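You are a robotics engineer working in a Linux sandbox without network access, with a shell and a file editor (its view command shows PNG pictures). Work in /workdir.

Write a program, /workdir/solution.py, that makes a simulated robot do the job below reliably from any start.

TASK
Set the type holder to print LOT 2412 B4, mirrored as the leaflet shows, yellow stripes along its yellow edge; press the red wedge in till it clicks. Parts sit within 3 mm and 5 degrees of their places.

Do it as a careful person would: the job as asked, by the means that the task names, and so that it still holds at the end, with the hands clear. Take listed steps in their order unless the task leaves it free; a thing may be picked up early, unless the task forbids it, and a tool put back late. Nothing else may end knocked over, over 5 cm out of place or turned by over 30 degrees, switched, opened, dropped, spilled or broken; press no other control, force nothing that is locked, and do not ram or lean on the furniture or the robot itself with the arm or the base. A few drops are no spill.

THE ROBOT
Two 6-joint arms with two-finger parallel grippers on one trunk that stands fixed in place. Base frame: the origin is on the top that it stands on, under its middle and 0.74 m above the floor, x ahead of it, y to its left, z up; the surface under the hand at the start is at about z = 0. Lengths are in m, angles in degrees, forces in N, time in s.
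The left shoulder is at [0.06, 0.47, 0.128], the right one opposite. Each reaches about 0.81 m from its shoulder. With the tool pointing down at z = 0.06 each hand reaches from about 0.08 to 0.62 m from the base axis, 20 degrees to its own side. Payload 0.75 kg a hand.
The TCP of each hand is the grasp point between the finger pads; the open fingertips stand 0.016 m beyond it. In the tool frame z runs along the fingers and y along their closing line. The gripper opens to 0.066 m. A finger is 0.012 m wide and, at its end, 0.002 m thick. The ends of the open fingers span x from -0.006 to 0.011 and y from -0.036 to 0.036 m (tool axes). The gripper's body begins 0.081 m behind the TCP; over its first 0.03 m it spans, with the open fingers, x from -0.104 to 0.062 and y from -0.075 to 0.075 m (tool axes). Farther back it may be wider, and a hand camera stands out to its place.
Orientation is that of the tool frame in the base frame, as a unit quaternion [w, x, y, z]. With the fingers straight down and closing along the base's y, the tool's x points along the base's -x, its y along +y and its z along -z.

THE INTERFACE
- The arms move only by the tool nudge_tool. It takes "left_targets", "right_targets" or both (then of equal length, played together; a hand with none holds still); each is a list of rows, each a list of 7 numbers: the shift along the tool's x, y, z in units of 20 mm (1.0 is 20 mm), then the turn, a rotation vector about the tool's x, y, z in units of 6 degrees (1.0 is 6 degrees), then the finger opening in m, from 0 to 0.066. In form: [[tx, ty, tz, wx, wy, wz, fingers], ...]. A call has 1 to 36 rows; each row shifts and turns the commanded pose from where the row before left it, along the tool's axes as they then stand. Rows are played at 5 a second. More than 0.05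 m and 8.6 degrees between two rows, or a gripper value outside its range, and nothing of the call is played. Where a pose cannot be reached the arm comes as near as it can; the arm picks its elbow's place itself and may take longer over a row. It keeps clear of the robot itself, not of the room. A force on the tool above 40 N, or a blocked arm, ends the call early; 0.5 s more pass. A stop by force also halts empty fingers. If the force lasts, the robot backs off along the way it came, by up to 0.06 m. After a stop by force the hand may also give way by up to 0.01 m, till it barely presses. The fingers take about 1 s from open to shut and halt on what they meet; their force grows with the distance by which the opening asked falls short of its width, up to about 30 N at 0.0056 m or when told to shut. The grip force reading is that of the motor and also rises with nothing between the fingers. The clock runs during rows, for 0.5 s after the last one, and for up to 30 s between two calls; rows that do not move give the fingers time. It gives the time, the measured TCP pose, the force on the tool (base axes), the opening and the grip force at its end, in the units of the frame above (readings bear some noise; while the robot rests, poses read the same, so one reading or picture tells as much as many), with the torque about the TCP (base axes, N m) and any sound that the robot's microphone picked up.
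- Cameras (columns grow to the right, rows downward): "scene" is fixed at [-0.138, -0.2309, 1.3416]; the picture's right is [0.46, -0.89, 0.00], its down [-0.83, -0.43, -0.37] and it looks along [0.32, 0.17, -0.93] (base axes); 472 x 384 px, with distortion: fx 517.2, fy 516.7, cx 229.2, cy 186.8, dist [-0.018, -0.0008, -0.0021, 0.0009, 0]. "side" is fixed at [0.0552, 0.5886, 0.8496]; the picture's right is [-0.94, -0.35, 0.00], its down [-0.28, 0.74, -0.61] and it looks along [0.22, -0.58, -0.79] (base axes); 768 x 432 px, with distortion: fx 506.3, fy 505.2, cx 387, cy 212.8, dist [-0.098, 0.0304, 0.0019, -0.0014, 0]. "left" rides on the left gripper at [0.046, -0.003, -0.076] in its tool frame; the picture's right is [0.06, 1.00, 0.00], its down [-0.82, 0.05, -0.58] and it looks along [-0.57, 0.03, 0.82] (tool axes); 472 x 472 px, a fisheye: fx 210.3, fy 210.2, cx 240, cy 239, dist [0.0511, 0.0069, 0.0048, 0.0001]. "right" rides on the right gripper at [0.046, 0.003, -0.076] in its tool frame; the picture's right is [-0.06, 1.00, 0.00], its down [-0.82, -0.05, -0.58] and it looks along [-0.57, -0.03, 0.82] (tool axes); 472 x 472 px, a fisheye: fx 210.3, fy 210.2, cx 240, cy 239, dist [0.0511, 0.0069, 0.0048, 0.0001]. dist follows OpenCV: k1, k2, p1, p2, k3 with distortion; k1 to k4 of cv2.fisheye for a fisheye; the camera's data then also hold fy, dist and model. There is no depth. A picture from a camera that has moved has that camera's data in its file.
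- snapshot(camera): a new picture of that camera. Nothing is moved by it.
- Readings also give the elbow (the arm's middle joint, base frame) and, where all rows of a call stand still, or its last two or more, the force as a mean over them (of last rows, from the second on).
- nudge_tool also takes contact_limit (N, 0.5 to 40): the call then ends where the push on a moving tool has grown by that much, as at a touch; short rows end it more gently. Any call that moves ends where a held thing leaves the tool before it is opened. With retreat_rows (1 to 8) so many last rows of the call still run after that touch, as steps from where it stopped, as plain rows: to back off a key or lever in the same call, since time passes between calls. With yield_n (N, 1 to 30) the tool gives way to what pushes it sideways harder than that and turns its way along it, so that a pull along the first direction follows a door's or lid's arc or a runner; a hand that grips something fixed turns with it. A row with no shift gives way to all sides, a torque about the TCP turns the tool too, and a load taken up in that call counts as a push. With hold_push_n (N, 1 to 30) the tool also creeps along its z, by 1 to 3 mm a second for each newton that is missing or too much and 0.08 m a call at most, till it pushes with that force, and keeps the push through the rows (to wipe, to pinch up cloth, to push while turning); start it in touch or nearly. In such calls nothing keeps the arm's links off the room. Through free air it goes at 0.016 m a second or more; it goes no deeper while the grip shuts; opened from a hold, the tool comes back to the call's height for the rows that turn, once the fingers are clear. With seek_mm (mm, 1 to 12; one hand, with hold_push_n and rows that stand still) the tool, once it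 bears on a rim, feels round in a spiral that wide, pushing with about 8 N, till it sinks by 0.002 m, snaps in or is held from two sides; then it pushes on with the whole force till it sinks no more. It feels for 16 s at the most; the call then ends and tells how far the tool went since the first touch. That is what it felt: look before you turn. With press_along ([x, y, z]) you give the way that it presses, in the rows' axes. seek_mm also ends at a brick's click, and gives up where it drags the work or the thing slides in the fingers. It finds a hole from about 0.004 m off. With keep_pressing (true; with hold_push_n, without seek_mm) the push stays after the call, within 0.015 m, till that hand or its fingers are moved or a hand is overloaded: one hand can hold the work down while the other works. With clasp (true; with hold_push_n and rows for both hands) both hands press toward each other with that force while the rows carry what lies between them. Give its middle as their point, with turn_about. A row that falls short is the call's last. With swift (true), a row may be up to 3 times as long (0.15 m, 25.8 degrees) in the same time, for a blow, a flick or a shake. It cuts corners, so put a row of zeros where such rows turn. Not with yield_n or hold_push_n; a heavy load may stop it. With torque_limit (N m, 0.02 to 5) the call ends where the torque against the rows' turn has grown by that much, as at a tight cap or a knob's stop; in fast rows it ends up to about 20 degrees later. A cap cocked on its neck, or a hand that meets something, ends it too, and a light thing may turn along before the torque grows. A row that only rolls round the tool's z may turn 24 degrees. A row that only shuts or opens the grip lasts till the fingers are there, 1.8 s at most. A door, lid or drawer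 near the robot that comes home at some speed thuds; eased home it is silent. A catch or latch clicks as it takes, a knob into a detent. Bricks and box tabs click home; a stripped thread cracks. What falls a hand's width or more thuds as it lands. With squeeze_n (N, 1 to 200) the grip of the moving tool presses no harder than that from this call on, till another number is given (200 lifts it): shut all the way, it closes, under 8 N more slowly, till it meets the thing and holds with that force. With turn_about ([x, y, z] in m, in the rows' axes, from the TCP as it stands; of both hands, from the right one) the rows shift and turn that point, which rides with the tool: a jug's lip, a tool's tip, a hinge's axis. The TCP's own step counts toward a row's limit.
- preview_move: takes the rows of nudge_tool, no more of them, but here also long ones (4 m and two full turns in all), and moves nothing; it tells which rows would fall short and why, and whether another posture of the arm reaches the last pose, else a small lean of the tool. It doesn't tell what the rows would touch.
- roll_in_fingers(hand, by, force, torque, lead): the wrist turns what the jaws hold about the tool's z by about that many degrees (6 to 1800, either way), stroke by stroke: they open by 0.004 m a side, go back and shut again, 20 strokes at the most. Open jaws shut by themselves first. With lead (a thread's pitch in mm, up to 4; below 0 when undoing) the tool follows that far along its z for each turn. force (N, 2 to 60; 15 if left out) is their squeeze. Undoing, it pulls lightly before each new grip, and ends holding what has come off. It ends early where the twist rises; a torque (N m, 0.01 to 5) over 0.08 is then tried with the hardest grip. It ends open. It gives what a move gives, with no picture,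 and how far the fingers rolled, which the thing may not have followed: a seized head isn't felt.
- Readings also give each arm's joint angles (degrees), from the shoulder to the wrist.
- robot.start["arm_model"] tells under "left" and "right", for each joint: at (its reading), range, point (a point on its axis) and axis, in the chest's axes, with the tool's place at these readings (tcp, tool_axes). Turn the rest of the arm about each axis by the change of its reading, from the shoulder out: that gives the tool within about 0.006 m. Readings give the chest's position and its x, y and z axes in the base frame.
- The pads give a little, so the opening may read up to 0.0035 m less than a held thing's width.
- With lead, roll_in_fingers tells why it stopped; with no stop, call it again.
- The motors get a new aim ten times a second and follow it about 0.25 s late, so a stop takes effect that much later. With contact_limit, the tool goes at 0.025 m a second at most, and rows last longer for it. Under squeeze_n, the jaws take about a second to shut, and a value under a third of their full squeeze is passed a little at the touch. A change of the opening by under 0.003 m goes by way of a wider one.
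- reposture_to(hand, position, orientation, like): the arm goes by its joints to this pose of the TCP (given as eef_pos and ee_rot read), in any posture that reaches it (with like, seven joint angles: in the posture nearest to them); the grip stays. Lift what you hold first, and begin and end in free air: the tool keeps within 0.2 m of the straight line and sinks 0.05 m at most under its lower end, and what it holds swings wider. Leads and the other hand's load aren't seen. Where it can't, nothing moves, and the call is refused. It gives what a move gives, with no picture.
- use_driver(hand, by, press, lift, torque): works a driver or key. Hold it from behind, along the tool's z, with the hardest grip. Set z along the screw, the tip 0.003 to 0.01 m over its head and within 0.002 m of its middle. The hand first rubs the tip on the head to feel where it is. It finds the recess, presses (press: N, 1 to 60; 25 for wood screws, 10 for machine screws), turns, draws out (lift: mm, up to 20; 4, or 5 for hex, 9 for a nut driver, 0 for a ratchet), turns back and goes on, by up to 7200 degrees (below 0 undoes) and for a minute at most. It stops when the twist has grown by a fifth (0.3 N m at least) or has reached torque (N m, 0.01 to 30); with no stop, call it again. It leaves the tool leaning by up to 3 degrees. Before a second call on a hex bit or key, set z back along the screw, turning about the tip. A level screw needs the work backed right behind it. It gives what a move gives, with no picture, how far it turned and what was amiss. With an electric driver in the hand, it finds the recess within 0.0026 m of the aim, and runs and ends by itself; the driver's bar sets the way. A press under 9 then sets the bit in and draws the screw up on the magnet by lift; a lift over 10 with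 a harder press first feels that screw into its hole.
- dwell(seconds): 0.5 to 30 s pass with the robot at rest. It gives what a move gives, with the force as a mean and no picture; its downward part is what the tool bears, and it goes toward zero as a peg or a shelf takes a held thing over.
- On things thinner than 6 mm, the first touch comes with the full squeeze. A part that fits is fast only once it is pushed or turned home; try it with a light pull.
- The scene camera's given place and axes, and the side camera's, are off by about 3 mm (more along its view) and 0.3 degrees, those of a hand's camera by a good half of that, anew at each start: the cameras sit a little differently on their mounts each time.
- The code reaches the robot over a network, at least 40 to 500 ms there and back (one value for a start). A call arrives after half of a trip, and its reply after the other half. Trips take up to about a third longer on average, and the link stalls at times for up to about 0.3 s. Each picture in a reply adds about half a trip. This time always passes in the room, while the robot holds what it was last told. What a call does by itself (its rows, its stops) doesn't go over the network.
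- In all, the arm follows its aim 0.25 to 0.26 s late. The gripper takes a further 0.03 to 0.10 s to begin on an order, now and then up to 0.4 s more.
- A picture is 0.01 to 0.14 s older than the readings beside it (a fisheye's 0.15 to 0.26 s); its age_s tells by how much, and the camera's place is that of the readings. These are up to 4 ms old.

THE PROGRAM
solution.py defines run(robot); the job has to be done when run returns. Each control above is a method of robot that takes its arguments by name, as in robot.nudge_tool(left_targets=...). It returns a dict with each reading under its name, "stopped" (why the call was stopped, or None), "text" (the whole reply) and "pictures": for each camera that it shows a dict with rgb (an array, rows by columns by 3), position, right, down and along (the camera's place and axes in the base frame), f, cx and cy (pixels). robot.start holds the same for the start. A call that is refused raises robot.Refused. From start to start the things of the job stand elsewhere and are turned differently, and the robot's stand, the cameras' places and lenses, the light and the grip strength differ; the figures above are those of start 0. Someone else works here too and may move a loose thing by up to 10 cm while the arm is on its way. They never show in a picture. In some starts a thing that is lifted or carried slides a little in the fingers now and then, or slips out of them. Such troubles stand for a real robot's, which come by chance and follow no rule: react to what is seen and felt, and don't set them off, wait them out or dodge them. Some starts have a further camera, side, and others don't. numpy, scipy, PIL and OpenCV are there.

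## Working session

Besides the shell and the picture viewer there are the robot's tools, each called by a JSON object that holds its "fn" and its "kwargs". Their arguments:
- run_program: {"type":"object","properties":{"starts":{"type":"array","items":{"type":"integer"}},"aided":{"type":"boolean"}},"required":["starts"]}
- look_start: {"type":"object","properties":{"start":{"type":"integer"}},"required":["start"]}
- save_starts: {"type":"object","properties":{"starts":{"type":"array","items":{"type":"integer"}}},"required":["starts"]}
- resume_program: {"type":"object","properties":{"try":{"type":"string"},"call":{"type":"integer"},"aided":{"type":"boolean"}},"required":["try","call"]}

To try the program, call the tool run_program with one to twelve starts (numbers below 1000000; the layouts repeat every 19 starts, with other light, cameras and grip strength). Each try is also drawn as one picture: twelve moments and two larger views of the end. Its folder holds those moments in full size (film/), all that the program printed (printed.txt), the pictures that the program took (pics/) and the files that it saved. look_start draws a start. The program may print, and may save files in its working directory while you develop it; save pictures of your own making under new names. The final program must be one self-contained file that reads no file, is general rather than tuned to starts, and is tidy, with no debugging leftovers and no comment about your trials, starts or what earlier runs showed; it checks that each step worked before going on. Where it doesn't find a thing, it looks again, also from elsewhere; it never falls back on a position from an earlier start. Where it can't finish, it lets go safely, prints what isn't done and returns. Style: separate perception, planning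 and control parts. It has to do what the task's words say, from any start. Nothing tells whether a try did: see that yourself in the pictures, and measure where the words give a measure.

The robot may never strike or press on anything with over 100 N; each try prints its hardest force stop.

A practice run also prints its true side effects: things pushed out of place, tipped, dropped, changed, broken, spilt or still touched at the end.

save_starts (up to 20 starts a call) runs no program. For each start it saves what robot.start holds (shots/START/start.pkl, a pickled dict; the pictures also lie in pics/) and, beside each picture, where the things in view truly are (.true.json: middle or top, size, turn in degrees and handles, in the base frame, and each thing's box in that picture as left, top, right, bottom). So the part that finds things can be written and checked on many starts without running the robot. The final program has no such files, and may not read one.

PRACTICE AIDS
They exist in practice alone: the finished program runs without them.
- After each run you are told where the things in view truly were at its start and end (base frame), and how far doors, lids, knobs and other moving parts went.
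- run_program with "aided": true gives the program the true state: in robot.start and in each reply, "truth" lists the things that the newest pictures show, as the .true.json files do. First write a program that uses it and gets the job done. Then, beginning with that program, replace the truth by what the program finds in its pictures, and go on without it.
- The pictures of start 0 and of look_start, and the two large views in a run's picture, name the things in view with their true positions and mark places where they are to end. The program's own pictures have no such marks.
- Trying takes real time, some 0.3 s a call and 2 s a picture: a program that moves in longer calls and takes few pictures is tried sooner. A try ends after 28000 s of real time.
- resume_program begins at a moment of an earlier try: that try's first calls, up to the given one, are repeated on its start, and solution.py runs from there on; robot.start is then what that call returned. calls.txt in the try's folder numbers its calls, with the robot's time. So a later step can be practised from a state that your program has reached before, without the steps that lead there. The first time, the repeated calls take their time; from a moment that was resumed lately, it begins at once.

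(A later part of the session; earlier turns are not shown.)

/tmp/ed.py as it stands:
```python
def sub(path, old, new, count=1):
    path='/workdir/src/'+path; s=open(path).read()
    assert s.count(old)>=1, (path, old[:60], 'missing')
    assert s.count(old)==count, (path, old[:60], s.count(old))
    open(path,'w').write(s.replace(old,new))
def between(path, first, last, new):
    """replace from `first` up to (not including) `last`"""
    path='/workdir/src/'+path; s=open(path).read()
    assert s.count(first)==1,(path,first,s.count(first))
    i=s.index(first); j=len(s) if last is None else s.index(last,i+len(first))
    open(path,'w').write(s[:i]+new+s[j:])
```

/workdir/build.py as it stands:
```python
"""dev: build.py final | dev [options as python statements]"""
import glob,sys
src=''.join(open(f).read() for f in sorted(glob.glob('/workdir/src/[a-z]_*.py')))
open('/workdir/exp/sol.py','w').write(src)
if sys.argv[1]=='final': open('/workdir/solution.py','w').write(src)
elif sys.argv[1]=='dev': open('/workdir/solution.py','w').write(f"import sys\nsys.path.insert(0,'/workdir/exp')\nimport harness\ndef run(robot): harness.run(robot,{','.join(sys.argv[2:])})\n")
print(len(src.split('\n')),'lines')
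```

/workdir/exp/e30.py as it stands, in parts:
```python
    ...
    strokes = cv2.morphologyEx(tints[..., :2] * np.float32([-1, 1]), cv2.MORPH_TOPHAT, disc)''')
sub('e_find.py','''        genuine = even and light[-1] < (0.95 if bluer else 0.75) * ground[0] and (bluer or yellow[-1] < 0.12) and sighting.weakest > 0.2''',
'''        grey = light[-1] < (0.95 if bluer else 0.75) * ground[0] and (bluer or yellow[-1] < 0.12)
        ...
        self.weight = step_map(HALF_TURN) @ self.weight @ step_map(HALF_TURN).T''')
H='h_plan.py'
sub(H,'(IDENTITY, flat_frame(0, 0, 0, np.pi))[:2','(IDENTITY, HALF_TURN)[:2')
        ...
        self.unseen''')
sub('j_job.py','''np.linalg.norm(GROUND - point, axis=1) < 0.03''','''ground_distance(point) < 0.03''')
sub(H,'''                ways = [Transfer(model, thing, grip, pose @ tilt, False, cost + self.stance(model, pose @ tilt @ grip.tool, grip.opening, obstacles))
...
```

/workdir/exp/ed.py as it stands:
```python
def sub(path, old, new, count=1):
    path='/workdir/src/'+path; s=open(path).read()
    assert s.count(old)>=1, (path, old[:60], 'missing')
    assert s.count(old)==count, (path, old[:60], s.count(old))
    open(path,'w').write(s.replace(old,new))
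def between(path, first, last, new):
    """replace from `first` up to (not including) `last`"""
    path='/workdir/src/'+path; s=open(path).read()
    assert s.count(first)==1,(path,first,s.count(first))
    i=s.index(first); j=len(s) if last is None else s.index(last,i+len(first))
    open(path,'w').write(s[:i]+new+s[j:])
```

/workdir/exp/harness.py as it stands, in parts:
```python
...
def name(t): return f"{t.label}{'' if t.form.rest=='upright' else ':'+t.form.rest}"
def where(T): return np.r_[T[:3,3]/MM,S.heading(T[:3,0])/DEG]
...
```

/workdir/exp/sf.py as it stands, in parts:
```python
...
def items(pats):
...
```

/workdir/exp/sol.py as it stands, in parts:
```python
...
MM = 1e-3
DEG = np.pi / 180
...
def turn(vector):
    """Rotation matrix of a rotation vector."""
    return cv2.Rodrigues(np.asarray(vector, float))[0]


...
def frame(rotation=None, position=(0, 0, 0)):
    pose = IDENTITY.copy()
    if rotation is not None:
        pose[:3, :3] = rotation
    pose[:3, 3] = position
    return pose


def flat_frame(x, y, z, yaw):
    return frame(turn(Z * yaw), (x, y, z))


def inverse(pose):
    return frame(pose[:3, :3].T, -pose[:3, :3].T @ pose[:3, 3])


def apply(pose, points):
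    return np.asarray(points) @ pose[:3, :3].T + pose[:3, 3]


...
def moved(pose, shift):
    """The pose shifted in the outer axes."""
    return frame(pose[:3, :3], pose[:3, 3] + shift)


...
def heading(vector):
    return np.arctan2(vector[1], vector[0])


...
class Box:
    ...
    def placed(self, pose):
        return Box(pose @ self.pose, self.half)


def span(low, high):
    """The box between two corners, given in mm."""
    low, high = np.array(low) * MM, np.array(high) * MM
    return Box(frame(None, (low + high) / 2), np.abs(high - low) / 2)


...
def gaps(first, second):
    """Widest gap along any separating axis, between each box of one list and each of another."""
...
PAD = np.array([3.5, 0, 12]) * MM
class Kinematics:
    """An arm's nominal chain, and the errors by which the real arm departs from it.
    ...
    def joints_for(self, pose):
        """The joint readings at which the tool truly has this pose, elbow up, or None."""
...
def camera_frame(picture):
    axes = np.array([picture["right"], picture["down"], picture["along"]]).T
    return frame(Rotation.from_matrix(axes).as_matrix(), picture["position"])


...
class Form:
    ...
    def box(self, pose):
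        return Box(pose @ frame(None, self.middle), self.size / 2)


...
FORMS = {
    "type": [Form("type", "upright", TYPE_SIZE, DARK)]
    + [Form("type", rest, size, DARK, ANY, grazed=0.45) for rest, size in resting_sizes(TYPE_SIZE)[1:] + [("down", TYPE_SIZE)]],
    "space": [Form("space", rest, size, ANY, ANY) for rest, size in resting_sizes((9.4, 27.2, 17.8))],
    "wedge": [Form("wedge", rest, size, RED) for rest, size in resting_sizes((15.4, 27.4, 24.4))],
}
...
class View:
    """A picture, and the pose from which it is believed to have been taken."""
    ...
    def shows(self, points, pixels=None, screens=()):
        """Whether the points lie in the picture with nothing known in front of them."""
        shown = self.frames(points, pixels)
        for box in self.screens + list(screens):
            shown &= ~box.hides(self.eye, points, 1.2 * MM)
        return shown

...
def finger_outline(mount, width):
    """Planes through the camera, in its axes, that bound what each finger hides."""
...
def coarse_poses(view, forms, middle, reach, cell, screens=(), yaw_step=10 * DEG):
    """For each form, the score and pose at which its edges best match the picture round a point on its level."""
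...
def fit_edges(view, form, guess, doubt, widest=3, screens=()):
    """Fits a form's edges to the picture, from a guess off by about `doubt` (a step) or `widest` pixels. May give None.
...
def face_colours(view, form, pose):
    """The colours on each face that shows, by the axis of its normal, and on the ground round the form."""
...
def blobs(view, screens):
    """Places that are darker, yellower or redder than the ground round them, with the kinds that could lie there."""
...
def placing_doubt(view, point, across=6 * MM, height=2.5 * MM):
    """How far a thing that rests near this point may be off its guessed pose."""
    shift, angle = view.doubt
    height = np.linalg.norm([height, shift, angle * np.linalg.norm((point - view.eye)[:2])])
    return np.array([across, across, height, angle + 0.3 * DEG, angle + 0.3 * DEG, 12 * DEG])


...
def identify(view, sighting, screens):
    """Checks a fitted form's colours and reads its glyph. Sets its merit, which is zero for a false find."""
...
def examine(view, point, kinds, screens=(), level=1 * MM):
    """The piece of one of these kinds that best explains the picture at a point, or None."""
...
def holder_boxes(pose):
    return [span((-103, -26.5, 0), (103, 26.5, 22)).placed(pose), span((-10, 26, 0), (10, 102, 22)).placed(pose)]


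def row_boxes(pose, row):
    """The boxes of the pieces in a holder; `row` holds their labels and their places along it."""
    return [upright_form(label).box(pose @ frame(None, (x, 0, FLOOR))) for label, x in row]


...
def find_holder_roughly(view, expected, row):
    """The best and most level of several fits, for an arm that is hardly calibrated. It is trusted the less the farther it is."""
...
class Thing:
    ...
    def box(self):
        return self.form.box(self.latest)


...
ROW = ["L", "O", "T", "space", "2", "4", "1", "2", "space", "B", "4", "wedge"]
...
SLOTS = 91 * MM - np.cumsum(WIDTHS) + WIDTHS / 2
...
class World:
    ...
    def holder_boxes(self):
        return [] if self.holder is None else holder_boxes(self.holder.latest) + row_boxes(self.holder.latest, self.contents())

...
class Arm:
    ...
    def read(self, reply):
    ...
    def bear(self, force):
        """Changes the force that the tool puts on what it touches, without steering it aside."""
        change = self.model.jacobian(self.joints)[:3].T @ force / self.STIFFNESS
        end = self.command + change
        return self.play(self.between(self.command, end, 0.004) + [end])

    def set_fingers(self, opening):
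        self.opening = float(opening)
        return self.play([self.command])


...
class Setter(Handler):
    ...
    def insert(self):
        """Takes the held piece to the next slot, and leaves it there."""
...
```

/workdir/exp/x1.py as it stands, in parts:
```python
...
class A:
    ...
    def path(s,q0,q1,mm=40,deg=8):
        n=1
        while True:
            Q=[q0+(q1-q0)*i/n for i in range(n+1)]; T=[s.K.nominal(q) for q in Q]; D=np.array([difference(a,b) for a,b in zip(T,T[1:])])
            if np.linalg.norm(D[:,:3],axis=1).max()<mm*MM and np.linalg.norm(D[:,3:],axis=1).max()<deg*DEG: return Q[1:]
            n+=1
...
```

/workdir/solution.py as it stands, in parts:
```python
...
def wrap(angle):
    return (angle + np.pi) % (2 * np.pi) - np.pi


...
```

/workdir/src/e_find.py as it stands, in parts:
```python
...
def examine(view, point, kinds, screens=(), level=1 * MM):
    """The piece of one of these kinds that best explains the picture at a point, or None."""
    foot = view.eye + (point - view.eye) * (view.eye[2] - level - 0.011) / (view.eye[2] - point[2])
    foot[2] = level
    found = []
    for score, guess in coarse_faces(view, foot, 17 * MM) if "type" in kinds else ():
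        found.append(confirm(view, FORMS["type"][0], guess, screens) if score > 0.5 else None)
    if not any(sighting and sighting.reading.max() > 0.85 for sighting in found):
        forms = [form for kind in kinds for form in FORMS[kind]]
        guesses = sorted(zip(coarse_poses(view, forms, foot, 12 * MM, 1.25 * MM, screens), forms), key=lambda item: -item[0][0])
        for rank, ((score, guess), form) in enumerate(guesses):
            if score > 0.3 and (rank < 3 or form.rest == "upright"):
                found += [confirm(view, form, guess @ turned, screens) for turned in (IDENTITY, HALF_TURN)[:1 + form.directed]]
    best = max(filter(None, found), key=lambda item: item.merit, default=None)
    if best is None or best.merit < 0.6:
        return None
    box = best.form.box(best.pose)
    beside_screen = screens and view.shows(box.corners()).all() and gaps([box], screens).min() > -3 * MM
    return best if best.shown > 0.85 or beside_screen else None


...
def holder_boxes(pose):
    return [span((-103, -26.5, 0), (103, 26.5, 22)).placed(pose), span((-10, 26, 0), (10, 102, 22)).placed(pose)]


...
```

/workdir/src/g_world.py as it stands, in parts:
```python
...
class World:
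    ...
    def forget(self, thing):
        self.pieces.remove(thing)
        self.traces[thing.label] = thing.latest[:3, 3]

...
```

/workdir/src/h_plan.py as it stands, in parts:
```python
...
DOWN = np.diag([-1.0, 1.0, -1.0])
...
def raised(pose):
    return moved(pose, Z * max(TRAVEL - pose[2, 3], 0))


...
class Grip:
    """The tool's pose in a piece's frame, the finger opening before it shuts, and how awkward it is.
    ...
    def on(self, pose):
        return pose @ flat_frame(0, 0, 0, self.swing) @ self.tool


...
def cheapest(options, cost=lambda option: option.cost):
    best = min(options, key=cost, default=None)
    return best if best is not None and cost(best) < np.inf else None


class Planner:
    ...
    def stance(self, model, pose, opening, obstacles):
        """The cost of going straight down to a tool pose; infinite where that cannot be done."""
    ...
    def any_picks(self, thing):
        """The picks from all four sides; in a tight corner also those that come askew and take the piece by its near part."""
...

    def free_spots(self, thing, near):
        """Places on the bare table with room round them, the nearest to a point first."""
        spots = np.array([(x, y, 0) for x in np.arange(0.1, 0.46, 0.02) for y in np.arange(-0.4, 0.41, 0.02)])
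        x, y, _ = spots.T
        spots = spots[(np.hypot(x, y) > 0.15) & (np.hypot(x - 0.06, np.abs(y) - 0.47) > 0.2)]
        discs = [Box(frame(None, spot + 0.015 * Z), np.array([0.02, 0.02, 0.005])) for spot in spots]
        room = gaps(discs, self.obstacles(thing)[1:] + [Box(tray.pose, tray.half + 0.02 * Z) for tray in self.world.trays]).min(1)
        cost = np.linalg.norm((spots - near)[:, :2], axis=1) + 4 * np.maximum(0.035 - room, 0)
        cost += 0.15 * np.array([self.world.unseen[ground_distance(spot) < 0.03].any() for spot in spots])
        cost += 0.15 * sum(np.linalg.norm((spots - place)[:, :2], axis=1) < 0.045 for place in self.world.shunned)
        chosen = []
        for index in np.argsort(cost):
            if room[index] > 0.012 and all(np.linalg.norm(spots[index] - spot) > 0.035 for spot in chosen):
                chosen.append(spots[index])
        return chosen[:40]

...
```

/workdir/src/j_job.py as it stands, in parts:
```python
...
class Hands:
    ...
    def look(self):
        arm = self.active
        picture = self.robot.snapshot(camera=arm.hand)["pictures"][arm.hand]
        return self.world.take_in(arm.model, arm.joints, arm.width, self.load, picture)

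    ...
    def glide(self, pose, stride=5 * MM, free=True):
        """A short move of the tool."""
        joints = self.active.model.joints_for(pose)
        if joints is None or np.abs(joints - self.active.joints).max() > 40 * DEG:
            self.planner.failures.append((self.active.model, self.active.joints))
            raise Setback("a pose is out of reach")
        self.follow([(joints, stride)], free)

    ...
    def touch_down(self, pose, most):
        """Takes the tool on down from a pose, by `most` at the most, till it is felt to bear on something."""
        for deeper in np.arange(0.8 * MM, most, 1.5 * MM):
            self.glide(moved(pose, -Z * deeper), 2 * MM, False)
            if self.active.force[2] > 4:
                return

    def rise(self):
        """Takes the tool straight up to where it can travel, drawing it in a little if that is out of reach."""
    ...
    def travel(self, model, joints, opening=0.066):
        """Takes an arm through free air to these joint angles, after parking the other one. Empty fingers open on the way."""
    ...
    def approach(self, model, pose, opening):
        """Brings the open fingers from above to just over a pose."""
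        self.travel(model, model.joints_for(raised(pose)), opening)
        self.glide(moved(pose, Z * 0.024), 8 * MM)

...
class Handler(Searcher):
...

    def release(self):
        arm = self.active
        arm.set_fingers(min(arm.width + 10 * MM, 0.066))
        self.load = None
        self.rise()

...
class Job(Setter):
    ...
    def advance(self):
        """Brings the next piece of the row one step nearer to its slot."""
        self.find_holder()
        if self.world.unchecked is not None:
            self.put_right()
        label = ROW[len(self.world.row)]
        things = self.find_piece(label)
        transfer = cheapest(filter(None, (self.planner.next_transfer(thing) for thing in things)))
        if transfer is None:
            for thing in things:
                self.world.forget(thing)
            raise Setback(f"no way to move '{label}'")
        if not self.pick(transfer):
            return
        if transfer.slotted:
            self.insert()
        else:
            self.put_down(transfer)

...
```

```bash
cd /workdir; export OMP_NUM_THREADS=1; cat > exp/t52.py <<'E'
# the fallen space of 029_start1024 in its pictures
import sys,glob,json,os,pickle; sys.path.insert(0,'/workdir/exp')
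import numpy as np,cv2, sol as S
from sol import *
np.set_printoptions(precision=1,suppress=True,linewidth=200)
run='029_start1024'
fs=sorted((f for f in glob.glob(f'/workdir/runs/{run}/pics/*.png') if not os.path.basename(f).startswith('000')),key=lambda f:int(os.path.basename(f).split('_')[0]))
calls=[int(l.split()[0]) for l in open(f'/workdir/runs/{run}/calls.txt') if 'snapshot' in l]
start=pickle.load(open('/workdir/exp/sv_030_start1024.pkl','rb'))[0]
def load(f):
    p=json.load(open(f[:-3]+'json')); p['rgb']=cv2.imread(f)[...,::-1].copy(); return p
if not os.path.exists('/workdir/exp/f1024.pkl'):
    out=[]
    for c,f in zip(calls,fs):
        if c<216: continue
        p=load(f); h='left' if 'left' in f else 'right'
        v=View(p,camera_frame(p),(0.02,3.6*DEG)); v.fingers=finger_outline(Kinematics(start,h).mount,0.03)
        n=3 if c<235 else 4 if c<270 else 5 if c<300 else 6 if c<340 else 7 if c<375 else 8
        row=list(zip(ROW,SLOTS))[:n]
        s=find_holder_roughly(v,out[-1][3] if out else None,row)
        if s is None or s.support<0.5: continue
        H=flat_frame(*s.pose[:2,3],0,heading(s.pose[:3,0]))
        out.append((c,f,H@inverse(s.pose)@v.pose,H,v.fingers,row))
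    pickle.dump(out,open('/workdir/exp/f1024.pkl','wb'))
for c,f,pose,H,fingers,row in pickle.load(open('/workdir/exp/f1024.pkl','rb')):
    v=View(load(f),pose,(1*MM,0.4*DEG)); v.fingers=fingers
    screens=holder_boxes(H)+row_boxes(H,row); P=apply(H,np.array([17,48,5])*MM)
    if not v.shows(P[None]).all() or np.linalg.norm(P-v.eye)>0.33: continue
    b=[(p,k) for p,k in blobs(v,screens) if np.linalg.norm((p-P)[:2])<0.025]
    e=[examine(v,p,k,screens) for p,k in b]; e2=examine(v,P+Z*0.006,['space'],screens)
    d=lambda s: s and (s.form.kind,s.form.rest,apply(inverse(H),s.pose[:3,3])/MM,round(heading((inverse(H)@s.pose)[:3,0])/DEG),'merit %.2f shown %.2f'%(s.merit,s.shown))
    print(c,'eye',apply(inverse(H),v.eye)/MM,'blobs',[k for _,k in b],[d(s) for s in e],'| forced',d(e2))
E
time python3 exp/t52.py
```

```text
216 eye [129.6 -35.  164.6] blobs [['type', 'space', 'wedge']] [None] | forced None
218 eye [-22.5  -1.6 193.7] blobs [['space', 'wedge']] [None] | forced None
230 eye [ 77.    2.7 155.3] blobs [['type', 'space', 'wedge']] [None] | forced None
234 eye [ 76.4   1.2 131.2] blobs [['type', 'space', 'wedge']] [None] | forced None
244 eye [ 80.5   1.5 157.1] blobs [['type', 'space', 'wedge']] [None] | forced None
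262 eye [-24.9   4.7 154.1] blobs [['type', 'space', 'wedge']] [None] | forced None
266 eye [-24.3   6.1 130.4] blobs [['type', 'space', 'wedge']] [None] | forced None
272 eye [-19.2   6.6 116.5] blobs [['type', 'space', 'wedge']] [None] | forced None
278 eye [-19.8   3.5 159.1] blobs [['type', 'space', 'wedge']] [None] | forced None
289 eye [-40.    5.9 158. ] blobs [['type', 'space', 'wedge']] [None] | forced None
293 eye [-39.6   2.6 133.1] blobs [['type', 'space']] [None] | forced None
298 eye [-35.1   4.4 119.3] blobs [['type']] [None] | forced None
303 eye [-34.1   0.5 158.1] blobs [['type', 'space', 'wedge']] [None] | forced None
315 eye [ 11.3   3.5 171. ] blobs [['type', 'space', 'wedge']] [None] | forced None
319 eye [ 11.8   4.1 141.1] blobs [['type', 'space', 'wedge']] [None] | forced None
324 eye [ 15.3   4.3 124. ] blobs [['type', 'space', 'wedge']] [None] | forced None
329 eye [ 13.    1.8 168.6] blobs [['type', 'space', 'wedge']] [None] | forced None
351 eye [ 57.   87.8 171.5] blobs [['type'], ['type', 'space']] [None, None] | forced None
360 eye [ 68.5  83.2 170.6] blobs [['type', 'space'], ['type', 'space']] [None, None] | forced None
371 eye [ 11.9  -1.3 161.4] blobs [['type', 'space', 'wedge']] [None] | forced None
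375 eye [ 14.1  -1.6 131.7] blobs [['type', 'space', 'wedge']] [None] | forced None
380 eye [ 15.6   0.1 117.9] blobs [['type', 'space', 'wedge']] [None] | forced None
386 eye [ 14.4   2.2 158.5] blobs [['type', 'space', 'wedge']] [None] | forced None
388 eye [ 64.2  84.8 237.4] blobs [['type'], ['type', 'space']] [None, None] | forced None
392 eye [ 36.7 -32.7 231.3] blobs [['type', 'space', 'wedge']] [None] | forced None
421 eye [200.9 -51.4 209.6] blobs [] [] | forced None
425 eye [158.6  28.9 211.9] blobs [['type', 'space']] [None] | forced None
433 eye [ 50.6 -70.3 221.8] blobs [['type', 'space', 'wedge']] [None] | forced None
437 eye [  7.9 149.1 236.3] blobs [['type'], ['type', 'space']] [None, None] | forced None
470 eye [-117.5  109.3  234. ] blobs [['space', 'wedge']] [('space', 'upright', array([32.6, 49. ,  0.2]), -132, 'merit 0.66 shown 0.90')] | forced None
477 eye [ 42.3  37.4 231.8] blobs [['type', 'space']] [None] | forced None
480 eye [-65.2 102.3 234. ] blobs [['space']] [None] | forced None
482 eye [-61.3 -44.  232.4] blobs [['type', 'space', 'wedge'], ['type']] [None, None] | forced None
485 eye [140.6  41.5 227.6] blobs [['type', 'space']] [None] | forced None
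499 eye [199.3 -51.4 207.5] blobs [] [] | forced None
505 eye [ 65.  135.3 228.2] blobs [['type']] [None] | forced None
511 eye [ 16.2 -93.5 232.6] blobs [['type', 'space']] [None] | forced None
550 eye [-175.9   27.3  217.5] blobs [['type']] [None] | forced None
559 eye [201.4 -54.5 204.8] blobs [] [] | forced None
563 eye [ 63.9 110.7 239.3] blobs [['type'], ['type']] [None, None] | forced None
573 eye [  13.3 -107.3  230.6] blobs [['type', 'space', 'wedge']] [None] | forced None
real	1m38.055s
user	1m28.849s
sys	0m0.949s
```

```bash
cd /workdir; export OMP_NUM_THREADS=1; cat > exp/t53.py <<'E'
import sys; src=open('/workdir/exp/t52.py').read(); exec(src[:src.index('for c,f,pose,H,fingers')])
for c,f,pose,H,fingers,row in pickle.load(open('/workdir/exp/f1024.pkl','rb')):
    if str(c) not in sys.argv[1:]: continue
    v=View(load(f),pose,(1*MM,0.4*DEG)); v.fingers=fingers
    screens=holder_boxes(H)+row_boxes(H,row); foot=apply(H,np.array([17,48,1])*MM)
    for (score,guess),form in zip(coarse_poses(v,FORMS['space'],foot,12*MM,1.25*MM,screens),FORMS['space']):
        s=fit_edges(v,form,guess,placing_doubt(v,guess[:3,3]),screens=screens)
        if s: identify(v,s,screens); faces,ground=face_colours(v,form,s.pose)
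        print(c,form.rest,'%.2f'%score,s and (apply(inverse(H),s.pose[:3,3])/MM,round(heading((inverse(H)@s.pose)[:3,0])/DEG),'sup %.2f weak %.2f shown %.2f merit %.2f'%(s.support,s.weakest,s.shown,s.merit),'gap %.1f'%(gaps([form.box(s.pose)],screens).min()/MM),{k:(np.median(x,0)*(1,100,100)) for k,x in faces.items()},np.percentile(ground,65,0)*(1,100,100)))
E
python3 exp/t53.py 218 230 262 371 388 392 477
```

```text
218 upright 0.40 (array([28. , 43.8, -0.3]), 165, 'sup 0.29 weak 0.00 shown 0.83 merit 0.00', 'gap 2.9', {2: array([163.9,  17.8,   8.3])}, array([189.2,  18.2,   8.1]))
218 side 0.46 (array([16.8, 49.2,  0.3]), 168, 'sup 0.67 weak 0.44 shown 0.48 merit 0.00', 'gap -4.8', {2: array([166.1,  75.6,  30. ])}, array([168.5,  17.7,   8.6]))
218 end 0.42 (array([27.3, 40.3,  1.2]), -114, 'sup 0.20 weak 0.04 shown 0.93 merit 0.00', 'gap 3.8', {0: array([117. ,  17.2,   8.8]), 2: array([169.4,  17.3,   7.9])}, array([186.2,  38.1,  13.8]))
230 upright 0.63 (array([18.9, 47.9,  1.1]), 167, 'sup 0.41 weak 0.32 shown 0.97 merit 0.49', 'gap 1.3', {0: array([181.2,  73.9,  23.9]), 2: array([170.2,  74.5,  23.9])}, array([168.2,  15.8,   3.2]))
230 side 0.75 (array([17.5, 48.8, -0.2]), 168, 'sup 0.77 weak 0.58 shown 0.71 merit 0.77', 'gap -4.1', {0: array([103. ,  61.3,  23.9]), 2: array([177.2,  74.3,  23.9])}, array([168.9,  16.3,   3.5]))
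230 end 0.48 (array([23.8, 43.4,  2.2]), 77, 'sup 0.32 weak 0.14 shown 1.00 merit 0.00', 'gap 7.2', {1: array([122.8,  69.7,  23.2]), 2: array([171.8,  74.5,  23.9])}, array([194.3,  15.6,   1.9]))
262 upright 0.39 (array([18.6, 46.4, -1.1]), 172, 'sup 0.34 weak 0.13 shown 0.69 merit 0.00', 'gap 2.0', {2: array([161.5,  75.7,  30.3])}, array([162.2,  19.6,   9.5]))
262 side 0.46 (array([17.4, 48.8,  0.2]), 167, 'sup 0.66 weak 0.41 shown 0.42 merit 0.00', 'gap -4.4', {2: array([160.2,  75.9,  30.3])}, array([153.1,  18.9,   8.5]))
262 end 0.39 (array([15.6, 44.8,  1.7]), 83, 'sup 0.34 weak 0.16 shown 0.64 merit 0.00', 'gap -0.1', {2: array([158.1,  75.3,  30.4])}, array([175. ,  18.7,  20.1]))
371 upright 0.43 (array([19.9, 45.9, -0.8]), 161, 'sup 0.32 weak 0.05 shown 0.75 merit 0.00', 'gap 1.0', {2: array([171. ,  76.2,  30.8])}, array([165.6,  19. ,   9.4]))
371 side 0.59 (array([17. , 49. ,  0.9]), 168, 'sup 0.78 weak 0.62 shown 0.65 merit 0.78', 'gap -4.6', {2: array([168.6,  76.5,  30.8])}, array([160.9,  19.4,   9.6]))
371 end 0.48 (array([19.5, 45.4,  0.9]), -107, 'sup 0.31 weak 0.16 shown 1.00 merit 0.00', 'gap 2.4', {2: array([166.8,  76.5,  31.2])}, array([161.1,  19.6,  10.2]))
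388 upright 0.58 (array([22.6, 49.6, -0.2]), 166, 'sup 0.54 weak 0.08 shown 1.00 merit 0.00', 'gap 4.7', {2: array([272. ,   6.5,   1.1])}, array([219.6,  17.3,   7.9]))
388 side 0.69 (array([17.2, 49.1,  0.3]), 167, 'sup 0.68 weak 0.62 shown 0.81 merit 0.68', 'gap -4.5', {2: array([272.7,   5.8,   1. ])}, array([169.2,  17.4,  15.9]))
388 end 0.47 (array([22.8, 59.7, -0.3]), 176, 'sup 0.46 weak 0.25 shown 1.00 merit 0.00', 'gap 3.5', {2: array([272. ,   7.5,   1.2])}, array([226.2,  17.1,   8.7]))
392 upright 0.51 (array([21.5, 45. ,  0. ]), 171, 'sup 0.50 weak 0.07 shown 0.79 merit 0.00', 'gap 4.3', {1: array([99.8, 26.8, 13.5]), 2: array([199.6,  75.5,  28.7])}, array([199.5,  17.6,   8.6]))
392 side 0.59 (array([16.9, 48.7,  0.8]), 169, 'sup 0.66 weak 0.55 shown 0.61 merit 0.66', 'gap -4.4', {1: array([104.5,  53.1,  22.7]), 2: array([201. ,  75.9,  28.6])}, array([208.3,  17.1,   8.2]))
392 end 0.47 (array([19.6, 45.3,  1.2]), -112, 'sup 0.38 weak 0.10 shown 0.96 merit 0.00', 'gap 1.8', {0: array([207.9,  73.1,  26.8]), 2: array([198.1,  76.1,  29.1])}, array([200. ,  16.6,   7.2]))
477 upright 0.63 (array([21.6, 48.3, -0.6]), 172, 'sup 0.62 weak 0.09 shown 1.00 merit 0.00', 'gap 5.0', {2: array([242.6,  48.7,   7.4])}, array([197.8,  17.1,   8.6]))
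477 side 0.71 (array([16.9, 49.6,  0.2]), 169, 'sup 0.83 weak 0.78 shown 0.78 merit 0.83', 'gap -4.5', {2: array([246.8,  47.6,   5.8])}, array([180. ,  17.9,  14.3]))
477 end 0.53 (array([21.5, 44.5,  0.2]), -103, 'sup 0.51 weak 0.02 shown 1.00 merit 0.00', 'gap 5.0', {2: array([248. ,  45.5,   5.7])}, array([204. ,  31.1,  11.7]))
```

```bash
cd /workdir; export OMP_NUM_THREADS=1; grep -l "no way to move" runs/*/printed.txt | tr '\n' ' '; python3 - <<'E'
import sys; sys.path.insert(0,'/workdir/exp')
from ed import *
sub('e_find.py','''    return [span((-103, -26.5, 0), (103, 26.5, 22)).placed(pose), span((-10, 26, 0), (10, 102, 22)).placed(pose)]
''','''    """The holder's body, and the neck and the grip of its handle."""
    parts = span((-103, -26.5, 0), (103, 26.5, 22)), span((-6, 26, 0), (6, 44, 17)), span((-9.5, 44, 0), (9.5, 102, 20.5))
    return [part.placed(pose) for part in parts]
''')
sub('e_find.py','gaps([box], screens).min() > -3 * MM','gaps([box], screens).min() > -5.5 * MM')
sub('h_plan.py','''    def free_spots(self''','''    def drag(self, thing):
        """The best way to slide a piece out of a corner under the shut fingertips: (cost, model, grip, shift), or None."""
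        form, pose, obstacles, options = thing.form, thing.latest, self.obstacles(thing), []
        for way in [turn(Z * angle) @ X for angle in np.arange(16) * np.pi / 8]:
            shift = pose[:3, :3] @ way * 0.032
            room = gaps([form.box(moved(pose, shift * share)) for share in np.linspace(0, 1, 5)], obstacles[1:])
            if (room < np.minimum(room[0], 0) - 1 * MM).any() or room[-1].min() < room[0].min() + 5 * MM:
                continue
            for model, yaw, pitch in itertools.product(self.models, np.arange(8) * np.pi / 4, np.radians([0, 18, 36])):
                rotation = turn(Z * yaw) @ turn(Y * pitch) @ DOWN
                tool = frame(rotation, 2 * form.middle + 0.15 * form.size * way - rotation @ (PAD + 3.5 * MM * Z))
                cost = sum(self.stance(model, moved(pose @ tool, shift * share), 0, obstacles) for share in (0, 1))
                options.append((cost + pitch / (12 * DEG) - room[-1].min() / (3 * MM), model, Grip(tool, 0, 0, 0), shift))
        return cheapest(options, lambda option: option[0])

    def free_spots(self''')
sub('j_job.py','''        """Takes the tool on down from a pose, by `most` at the most, till it is felt to bear on something."""
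        for deeper in np.arange(0.8 * MM, most, 1.5 * MM):
            self.glide(moved(pose, -Z * deeper), 2 * MM, False)
            if self.active.force[2] > 4:
                return
''','''        """Takes the tool on down from a pose, by `most` at the most, till it is felt to bear. Returns the pose last asked for."""
        for deeper in np.arange(0.8 * MM, most, 1.5 * MM):
            self.glide(moved(pose, -Z * deeper), 2 * MM, False)
            if self.active.force[2] > 4:
                break
        return moved(pose, -Z * deeper)
''')
sub('j_job.py','''    def release(self):''','''    def drag(self, thing):
        """Slides a piece that no grip fits into the open, under the shut fingertips, if a close look bears it out."""
        way = None if self.planner.any_picks(thing) else self.planner.drag(thing)
        if way is None:
            return
        _, model, grip, shift = way
        self.approach(model, grip.on(thing.latest), grip.opening)
        if self.look() is thing.view:
            for height in 14, 7, 3:
                self.glide(moved(grip.on(thing.latest), Z * height * MM))
            pressed = self.touch_down(grip.on(thing.latest), 6 * MM)
            self.glide(moved(pressed, shift - 1 * MM * Z), 3 * MM, False)
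            self.rise()

    def release(self):''')
sub('j_job.py','''            for thing in things:
                self.world.forget(thing)
''','''            self.drag(things[0])
            for thing in set(things) & set(self.world.pieces):
                self.world.forget(thing)
''')
E
python3 build.py none; python3 exp/t52.py | cut -c1-220 | awk '{print}' | sed 's/blobs.*\]\] //' | cut -c1-150; ls runs/030_start1024 | tr '\n' ' '; grep "== advance" runs/030_start1024/trace.txt | cut -c1-40; sed -n '378,392p' runs/029_start1024/calls.txt
```

```text
runs/014_start37/printed.txt runs/021_start91/printed.txt runs/029_start1019/printed.txt runs/030_start1019/printed.txt 2463 lines
216 eye [129.6 -35.  164.6] [('space', 'side', array([18.2, 48.9,  1.2]), 167, 'merit 0.87 shown 0.71')] | forced ('space', 'side', array([18.1, 49. ,
218 eye [-22.5  -1.6 193.7] [None] | forced None
230 eye [ 77.    2.7 155.3] [None] | forced None
234 eye [ 76.4   1.2 131.2] [None] | forced None
244 eye [ 80.5   1.5 157.1] [None] | forced None
262 eye [-24.9   4.7 154.1] [None] | forced None
266 eye [-24.3   6.1 130.4] [None] | forced None
272 eye [-19.2   6.6 116.5] [None] | forced None
278 eye [-19.8   3.5 159.1] [None] | forced None
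289 eye [-40.    5.9 158. ] [None] | forced None
293 eye [-39.6   2.6 133.1] [None] | forced None
298 eye [-35.1   4.4 119.3] [None] | forced None
303 eye [-34.1   0.5 158.1] [None] | forced None
315 eye [ 11.3   3.5 171. ] [('space', 'side', array([17. , 48.7,  0.2]), 168, 'merit 0.65 shown 0.73')] | forced ('space', 'side', array([17. , 48.7,
319 eye [ 11.8   4.1 141.1] [('space', 'side', array([16.9, 48.8, -0.3]), 168, 'merit 0.76 shown 0.73')] | forced ('space', 'side', array([16.9, 48.7,
324 eye [ 15.3   4.3 124. ] [('space', 'side', array([17. , 48.8, -0.9]), 168, 'merit 0.83 shown 0.73')] | forced ('space', 'side', array([17.1, 48.8,
329 eye [ 13.    1.8 168.6] [('space', 'side', array([16.9, 48.8,  0.3]), 167, 'merit 0.67 shown 0.73')] | forced ('space', 'side', array([17.1, 48.7,
351 eye [ 57.   87.8 171.5] [None, None] | forced None
360 eye [ 68.5  83.2 170.6] [None, None] | forced None
371 eye [ 11.9  -1.3 161.4] [('space', 'side', array([17. , 49. ,  0.8]), 168, 'merit 0.75 shown 0.73')] | forced ('space', 'side', array([17. , 49. ,
375 eye [ 14.1  -1.6 131.7] [('space', 'side', array([17.1, 48.9, -0.1]), 168, 'merit 0.85 shown 0.73')] | forced ('space', 'side', array([17.1, 48.9,
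380 eye [ 15.6   0.1 117.9] [('space', 'side', array([17.1, 49. , -0.2]), 168, 'merit 0.86 shown 0.69')] | forced ('space', 'side', array([17.1, 49. ,
386 eye [ 14.4   2.2 158.5] [('space', 'side', array([17.3, 48.9,  0.4]), 168, 'merit 0.72 shown 0.77')] | forced ('space', 'side', array([17.3, 48.9,
388 eye [ 64.2  84.8 237.4] [None, None] | forced None
392 eye [ 36.7 -32.7 231.3] [None] | forced None
421 eye [200.9 -51.4 209.6] blobs [] [] | forced ('space', 'side', array([18.3, 48.9,  0.8]), 166, 'merit 0.82 shown 0.71')
425 eye [158.6  28.9 211.9] [None] | forced None
433 eye [ 50.6 -70.3 221.8] [None] | forced None
437 eye [  7.9 149.1 236.3] [None, None] | forced None
470 eye [-117.5  109.3  234. ] [None] | forced None
477 eye [ 42.3  37.4 231.8] [('space', 'side', array([16.9, 49.5,  0.2]), 168, 'merit 0.83 shown 0.81')] | forced ('space', 'side', array([16.9, 49.6,
480 eye [-65.2 102.3 234. ] [None] | forced None
482 eye [-61.3 -44.  232.4] [None, None] | forced None
485 eye [140.6  41.5 227.6] [('space', 'side', array([17.6, 49.1,  1. ]), 168, 'merit 0.86 shown 0.85')] | forced ('space', 'side', array([17.6, 49.1,
499 eye [199.3 -51.4 207.5] blobs [] [] | forced ('space', 'side', array([18. , 48.8,  0.4]), 169, 'merit 0.84 shown 0.65')
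505 eye [ 65.  135.3 228.2] [None] | forced ('space', 'side', array([17.4, 60.3,  0.8]), 167, 'merit 0.76 shown 0.84')
511 eye [ 16.2 -93.5 232.6] [None] | forced None
550 eye [-175.9   27.3  217.5] [None] | forced None
559 eye [201.4 -54.5 204.8] blobs [] [] | forced ('space', 'side', array([17.9, 48.7,  0.6]), 167, 'merit 0.83 shown 0.65')
563 eye [ 63.9 110.7 239.3] [None, None] | forced None
573 eye [  13.3 -107.3  230.6] [None] | forced None
calls.txt ck116.pkl ck154.pkl ck158.pkl ck184.pkl ck216.pkl ck241.pkl ck267.pkl ck307.pkl ck338.pkl ck364.pkl ck391.pkl ck40.pkl ck417.pkl ck64.pkl ck92.pkl film film.png log.pkl pics printed.txt sol.py solution.py trace.txt [40 102s] == advance 0 [] real 125s cpu 
[64 152s] == advance 1 [-1.9] real 176s 
[92 199s] == advance 2 [0.0 0.0] real 22
[116 243s] == advance 3 [0.0 0.0 -0.1] r
[154 284s] == advance 3 [0.0 0.0 -0.1] r
[158 299s] == advance 3 [0.0 0.0 -0.1] r
[184 338s] == advance 4 [0.0 0.0 -0.1 -1
[216 380s] == advance 5 [0.0 0.0 0.0 -1.
[241 421s] == advance 6 [0.0 0.0 0.0 -0.
[267 473s] == advance 7 [0.0 0.0 0.0 0.0
[307 521s] == advance 7 [0.0 0.0 0.0 0.0
[338 572s] == advance 8 [0.0 0.0 0.0 0.0
[364 623s] == advance 9 [0.0 0.0 0.0 0.0
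[391 674s] == advance 10 [0.0 0.0 0.0 0.
[417 722s] == advance 11 [0.0 0.0 0.0 0.
378 718.0 s nudge_tool
379 719.9 s nudge_tool
380 720.0 s snapshot
381 722.6 s nudge_tool
382 723.6 s nudge_tool
383 725.1 s nudge_tool
384 726.3 s nudge_tool
385 728.4 s nudge_tool
386 728.5 s snapshot
387 732.6 s nudge_tool
388 732.8 s snapshot
389 739.2 s nudge_tool
390 739.3 s snapshot
391 745.1 s nudge_tool
392 745.2 s snapshot
```

```bash
cd /workdir; export OMP_NUM_THREADS=1; python3 exp/t53.py 218 230 262 351 388 392 425 433 437 482 563 | grep side | cut -c1-260
```

```text
218 side 0.62 (array([16.7, 49.1,  0.4]), 168, 'sup 0.65 weak 0.45 shown 0.55 merit 0.00', 'gap -2.9', {2: array([166.3,  75.6,  30. ])}, array([168.4,  17.7,   8.5]))
230 side 0.75 (array([17.7, 48.8, -0. ]), 167, 'sup 0.74 weak 0.52 shown 0.77 merit 0.74', 'gap -1.9', {0: array([102.4,  59.8,  23.4]), 2: array([177.5,  74.3,  23.8])}, array([169.1,  16.3,   3.6]))
262 side 0.61 (array([17.4, 48.8,  0.2]), 168, 'sup 0.62 weak 0.39 shown 0.55 merit 0.00', 'gap -2.2', {2: array([160.2,  75.9,  30.3])}, array([153.1,  18.9,   8.9]))
351 side 0.66 (array([12.6, 50.9,  1.9]), 168, 'sup 0.66 weak 0.60 shown 0.68 merit 0.66', 'gap -7.3', {2: array([279.3,   0. ,  -0. ])}, array([197.8,  27.1,  15.7]))
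388 side 0.73 (array([17.3, 49.1,  0.6]), 167, 'sup 0.68 weak 0.59 shown 0.87 merit 0.00', 'gap -2.4', {2: array([272.9,   5.9,   1. ])}, array([171. ,  17.4,  16.2]))
392 side 0.69 (array([17. , 48.7,  0.6]), 169, 'sup 0.64 weak 0.52 shown 0.68 merit 0.64', 'gap -2.5', {1: array([104.4,  53.3,  22.8]), 2: array([200.9,  75.9,  28.6])}, array([208.1,  17.1,   8.2]))
425 side 0.75 (array([13.5, 50.7,  1.1]), 171, 'sup 0.85 weak 0.80 shown 0.74 merit 0.85', 'gap -6.0', {0: array([102.9,  68.2,  32.3]), 2: array([225.5,  55.5,  12.9])}, array([189.6,  16.5,   8.3]))
433 side 0.63 (array([17.2, 47.8,  1. ]), 169, 'sup 0.77 weak 0.70 shown 0.58 merit 0.00', 'gap -2.0', {1: array([120.3,  34.9,  14.4]), 2: array([180.9,  75.9,  30. ])}, array([184.3,  19.3,   9.6]))
437 side 0.64 (array([16.9, 50.2,  1.3]), 168, 'sup 0.87 weak 0.83 shown 0.58 merit 0.00', 'gap -2.9', {1: array([103.7,  49.8,  22.9]), 2: array([272.2,  12.9,   0.1])}, array([197.7,  18.3,  11.4]))
482 side 0.57 (array([16.5, 48.7,  0.9]), 168, 'sup 0.79 weak 0.72 shown 0.39 merit 0.00', 'gap -3.0', {1: array([87.4, 58.3, 20.2]), 2: array([154.6,  73.8,  25.8])}, array([162. ,  16.4,   3.8]))
563 side 0.67 (array([17.2, 49.6,  1.2]), 167, 'sup 0.67 weak 0.35 shown 0.87 merit 0.00', 'gap -2.6', {2: array([272.4,   4.8,   1.2])}, array([170.3,  19.6,  16.5]))
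```

```bash
cd /workdir; export OMP_NUM_THREADS=1; cat > exp/p1024.py <<'E'
# dev patch: carries a checkpoint of the dev run over to the unaided run of the same start
_up=upgrade
def upgrade(job):
    _up(job); w=job.world
    for a in job.arms.values():
        a.read(R.start); a.command=a.joints+a.bias; a.way=np.zeros(6); a.opening=float(min(a.width,.066)); a.model.mend=S.IDENTITY
    job.active=min(job.arms.values(),key=lambda a:np.linalg.norm(a.pose[:3,3]-w.holder.latest[:3,3]))
    w.pieces=[]; w.unseen[:]=1; w.traces={'space':np.array([.239,-.015,0])}; w.views=[]
    say('carried over',job.active.hand,where(w.holder.latest),len(w.row))
wrap(S.Planner,'drag',None,lambda p,r,t:say('drag plan',name(t),where(t.latest),r and (r[0],r[3]/MM,np.arccos(-r[2].tool[2,2])/DEG),f'cpu {time.process_time():.0f}'))
E
python3 build.py dev "resume=('030_start1024',338)" maxset=4 maxpics=45 upto=9 "patch='/workdir/exp/p1024.py'"; cat solution.py
```

```text
2463 lines
import sys
sys.path.insert(0,'/workdir/exp')
import harness
def run(robot): harness.run(robot,resume=('030_start1024',338),maxset=4,maxpics=45,upto=9,patch='/workdir/exp/p1024.py')
```

{"fn": "resume_program", "kwargs": {"try": "029_start1024", "call": 385, "aided": true}}

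```text
start 1024: the program ran to its end; ended at 818 s after 29 calls; force stops 0; side effects: none; picture: runs/031_start1024/film.png
truly, at the start (base frame, m): type holder middle [0.226, 0.002, 0.011], turned -87.0 degrees; letter l type middle [0.329, -0.092, 0.011], turned 54.0 degrees; letter o type middle [0.26, 0.423, 0.011], turned -119.0 degrees; letter t type middle [0.032, 0.126, 0.011], turned 77.0 degrees; brass space middle [0.347, 0.169, 0.009], turned -169.0 degrees; figure two type middle [0.26, -0.258, 0.016], turned 31.0 degrees; figure four type middle [0.329, 0.048, 0.011], turned -14.0 degrees; figure one type middle [0.363, 0.096, 0.011], turned 6.0 degrees; figure two type middle [0.092, -0.343, 0.011], turned -176.0 degrees; brass space middle [0.099, -0.02, 0.009], turned 107.0 degrees; letter b type middle [0.065, 0.181, 0.011], turned 148.0 degrees; figure four type middle [0.425, -0.308, 0.011], turned -140.0 degrees; lock wedge middle [0.347, -0.199, 0.013], turned -45.0 degrees; leaflet middle [0.5, 0.026, 0.133], turned -88.0 degrees; figure seven type middle [0.243, 0.245, 0.016], turned -90.0 degrees; figure eight type middle [0.181, 0.205, 0.016], turned -90.0 degrees
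truly, at the end (base frame, m): type holder middle [0.226, 0.002, 0.011], turned -87.0 degrees; letter l type middle [0.194, -0.083, 0.025], turned -87.0 degrees; letter o type middle [0.193, -0.067, 0.025], turned -87.0 degrees; letter t type middle [0.192, -0.051, 0.025], turned -87.0 degrees; brass space middle [0.191, -0.038, 0.023], turned 93.0 degrees; figure two type middle [0.191, -0.025, 0.025], turned -87.0 degrees; figure four type middle [0.329, 0.048, 0.011], turned -14.0 degrees; figure one type middle [0.189, 0.008, 0.025], turned -87.0 degrees; figure two type middle [0.188, 0.026, 0.025], turned -86.0 degrees; brass space middle [0.254, -0.034, 0.005], turned 79.0 degrees; letter b type middle [0.065, 0.181, 0.011], turned 148.0 degrees; figure four type middle [0.189, -0.009, 0.025], turned -87.0 degrees; lock wedge middle [0.347, -0.199, 0.013], turned -45.0 degrees; figure three type middle [0.181, -0.185, 0.016], turned -90.0 degrees; type case middle [0.212, -0.245, 0.005], turned -90.0 degrees; leaflet middle [0.5, 0.026, 0.133], turned -88.0 degrees
[342] Trying again: no way to move 'space'
[348] Trying again: no way to move 'space'
[354] Trying again: no way to move 'space'
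[367] Trying again: no way to move 'space'
[367] STOP maxset
[367] end real 105s cpu 20s pics 8
```

```bash
cd /workdir; cut -c1-220 runs/031_start1024/trace.txt; cat solution.py | head -5; ls runs | tail -3
```

```text
[338 0s] carried over right [187.5 1.7 0.1 -87.3] 8
[338 0s] == advance 8 [0.0 0.0 0.0 0.0 -0.5 -0.5 -0.5 -4.0] real 0s cpu 1s
[339 0s] look#1 check_ r [188 32 81] d=0.4/0.14 4,space:side H[187.9 2.0 0.1 -87.3]
[339 0s]    row ?+++++++ [0.0 -0.5 0.0 0.0 -0.5 -0.5 -1.0 -3.0]
[339 0s] drag plan space:side [237.5 -12.9 1.6 79.7] (np.float64(-4.448182320876016), array([18.2, -26.3, 0.0]), np.float64(18.000000000000007)) cpu 5
[341 741s]    glide approach z=48.6 err(tool) [-0.2 0.7 -1.4 0.2 0.2 0.1] F [0.2 1.5 1.4] w 0.0
[342 741s] look#2 drag r [239 -24 50] d=0.4/0.14 4 H[188.3 2.0 0.1 -87.3]
[342 741s] forget space:side [237.9 -12.9 1.6 79.7]
[342 741s] PRINT Trying again: no way to move 'space'
[343 744s]    glide rise z=85.0 err(tool) [-0.8 -0.0 1.7 0.1 -0.5 0.3] F [1.1 -0.8 -2.0] w 0.0
[343 744s] == advance 8 [0.0 -0.5 0.0 0.0 -0.5 -0.5 -1.0 -3.0] real 20s cpu 6s
[345 748s] look#3 search r [280 5 161] d=0.4/0.14 4,space:side,wedge,8 H[188.3 1.8 0.0 -87.3]
[345 748s] drag plan space:side [238.3 -13.1 1.9 80.8] (np.float64(-4.824274114488128), array([18.7, -26.0, 0.0]), np.float64(18.000000000000007)) cpu 10
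[347 759s]    glide approach z=48.9 err(tool) [1.4 0.7 -0.2 -0.1 0.2 -0.3] F [0.2 0.2 1.2] w 0.0
[348 759s] look#4 drag r [240 -23 50] d=0.4/0.14 4 H[188.4 1.9 0.0 -87.2]
[348 759s] forget space:side [238.4 -13.1 1.9 80.8]
[348 759s] PRINT Trying again: no way to move 'space'
[349 761s]    glide rise z=85.0 err(tool) [-3.3 -1.1 1.3 0.1 -0.5 0.4] F [-0.3 -0.8 -1.5] w 0.0
[349 761s] == advance 8 [0.0 -0.5 0.0 0.0 -0.5 -0.5 -1.0 -3.0] real 41s cpu 11s
[351 769s] look#5 search r [203 4 160] d=0.4/0.14 4,3,space:side H[188.2 1.9 0.0 -87.2]
[351 769s] drag plan space:side [238.8 -12.8 2.0 80.0] (np.float64(-4.9352830679262025), array([18.3, -26.2, 0.0]), np.float64(18.000000000000007)) cpu 14
[353 782s]    glide approach z=49.1 err(tool) [1.2 0.7 -1.3 -0.2 0.2 0.3] F [0.4 0.1 0.3] w 0.0
[354 782s] look#6 drag r [240 -23 51] d=0.4/0.14 4 H[188.3 2.0 0.0 -87.2]
[354 782s] forget space:side [238.8 -12.8 2.0 80.0]
[354 782s] PRINT Trying again: no way to move 'space'
[355 785s]    glide rise z=85.0 err(tool) [-0.6 -0.6 1.8 0.2 -0.2 -0.3] F [0.0 -0.1 -2.1] w 0.0
[355 785s] == advance 8 [0.0 -0.5 0.0 0.0 -0.5 -0.5 -1.0 -3.0] real 70s cpu 15s
[357 791s] look#7 search r [212 -45 164] d=0.5/0.14 4,space:side H[188.2 2.0 0.0 -87.4]
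[357 791s] drag plan space:side [237.9 -14.1 1.6 80.2] (np.float64(-6.038327348663596), array([18.4, -26.2, 0.0]), np.float64(0.0)) cpu 19
[360 805s]    glide approach z=50.5 err(tool) [-1.2 7.0 -1.3 -1.2 0.9 0.3] F [0.7 -0.9 1.0] w 0.0
[361 805s] look#8 drag l [247 -22 52] d=0.4/0.14 4,space:side H[188.2 2.0 0.0 -87.3]
[362 808s]    glide drag z=38.6 err(tool) [-1.0 0.7 -0.6 0.0 0.0 0.3] F [2.4 -4.8 -0.4] w 0.0
[363 809s]    glide drag z=31.6 err(tool) [1.0 0.5 0.9 -0.1 -0.2 -0.0] F [0.4 -2.2 1.3] w 0.0
[364 810s]    glide drag z=27.6 err(tool) [0.0 -0.5 0.5 0.0 -0.0 -0.4] F [-1.1 3.6 -0.1] w 0.0
[365 812s]    glide touch_down z=23.8 err(tool) [-0.8 0.1 -1.7 -0.1 -0.2 -0.1] F [0.4 -1.2 7.2] w 0.0
[366 815s]    glide drag z=22.8 err(tool) [0.5 0.3 -2.6 -0.2 -0.0 -0.1] F [-3.8 7.0 1.8] w 0.0
[367 818s]    glide rise z=85.0 err(tool) [0.4 0.2 2.3 0.1 0.2 0.5] F [0.8 -0.7 -1.3] w 0.0
[367 818s] forget space:side [238.5 -12.9 -0.3 80.3]
[367 818s] PRINT Trying again: no way to move 'space'
[367 818s] PRINT STOP maxset
[367 818s] PRINT end real 105s cpu 20s pics 8
import sys
sys.path.insert(0,'/workdir/exp')
import harness
def run(robot): harness.run(robot,resume=('030_start1024',338),maxset=4,maxpics=45,upto=9,patch='/workdir/exp/p1024.py')
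030_start1019
030_start1024
031_start1024
```

```bash
cd /workdir; export OMP_NUM_THREADS=1; python3 - <<'E'
import sys; sys.path.insert(0,'/workdir/exp')
from ed import *
between('j_job.py','    def drag(self, thing):','    def release(self):','''    def drag(self, thing):
        """Slides a piece that no grip fits into the open under the shut fingertips, unless a look from above finds it gone."""
        way = None if self.planner.any_picks(thing) else self.planner.drag(thing)
        if way is None:
            return
        _, model, tool, shift = way
        self.travel(model, model.joints_for(raised(thing.latest @ tool)))
        self.look()
        if thing in self.world.pieces and not thing.misses:
            self.active.set_fingers(0)
            for height, stride in np.array([(24, 8), (14, 5), (7, 5), (3, 4)]) * MM:
                self.glide(moved(thing.latest @ tool, Z * height), stride)
            pressed = self.touch_down(thing.latest @ tool, 6 * MM)
            self.glide(moved(pressed, shift - 1 * MM * Z), 3 * MM, False)
            self.planner.failures.append((model, self.active.joints))
            self.rise()

''')
sub('j_job.py','''            self.planner.failures.append((model, self.active.joints))
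            self.rise()

    def release''','''            self.rise()

    def release''')
sub('h_plan.py','model, Grip(tool, 0, 0, 0), shift))','model, tool, shift))')
sub('h_plan.py','(cost, model, grip, shift), or None."""','(cost, model, tool, shift), or None."""')
E
sed -i 's/r\[2\].tool\[2,2\]/r[2][2,2]/' exp/p1024.py
python3 build.py dev "resume=('030_start1024',338)" maxset=4 maxpics=45 upto=9 "patch='/workdir/exp/p1024.py'"
```

```text
2465 lines
```

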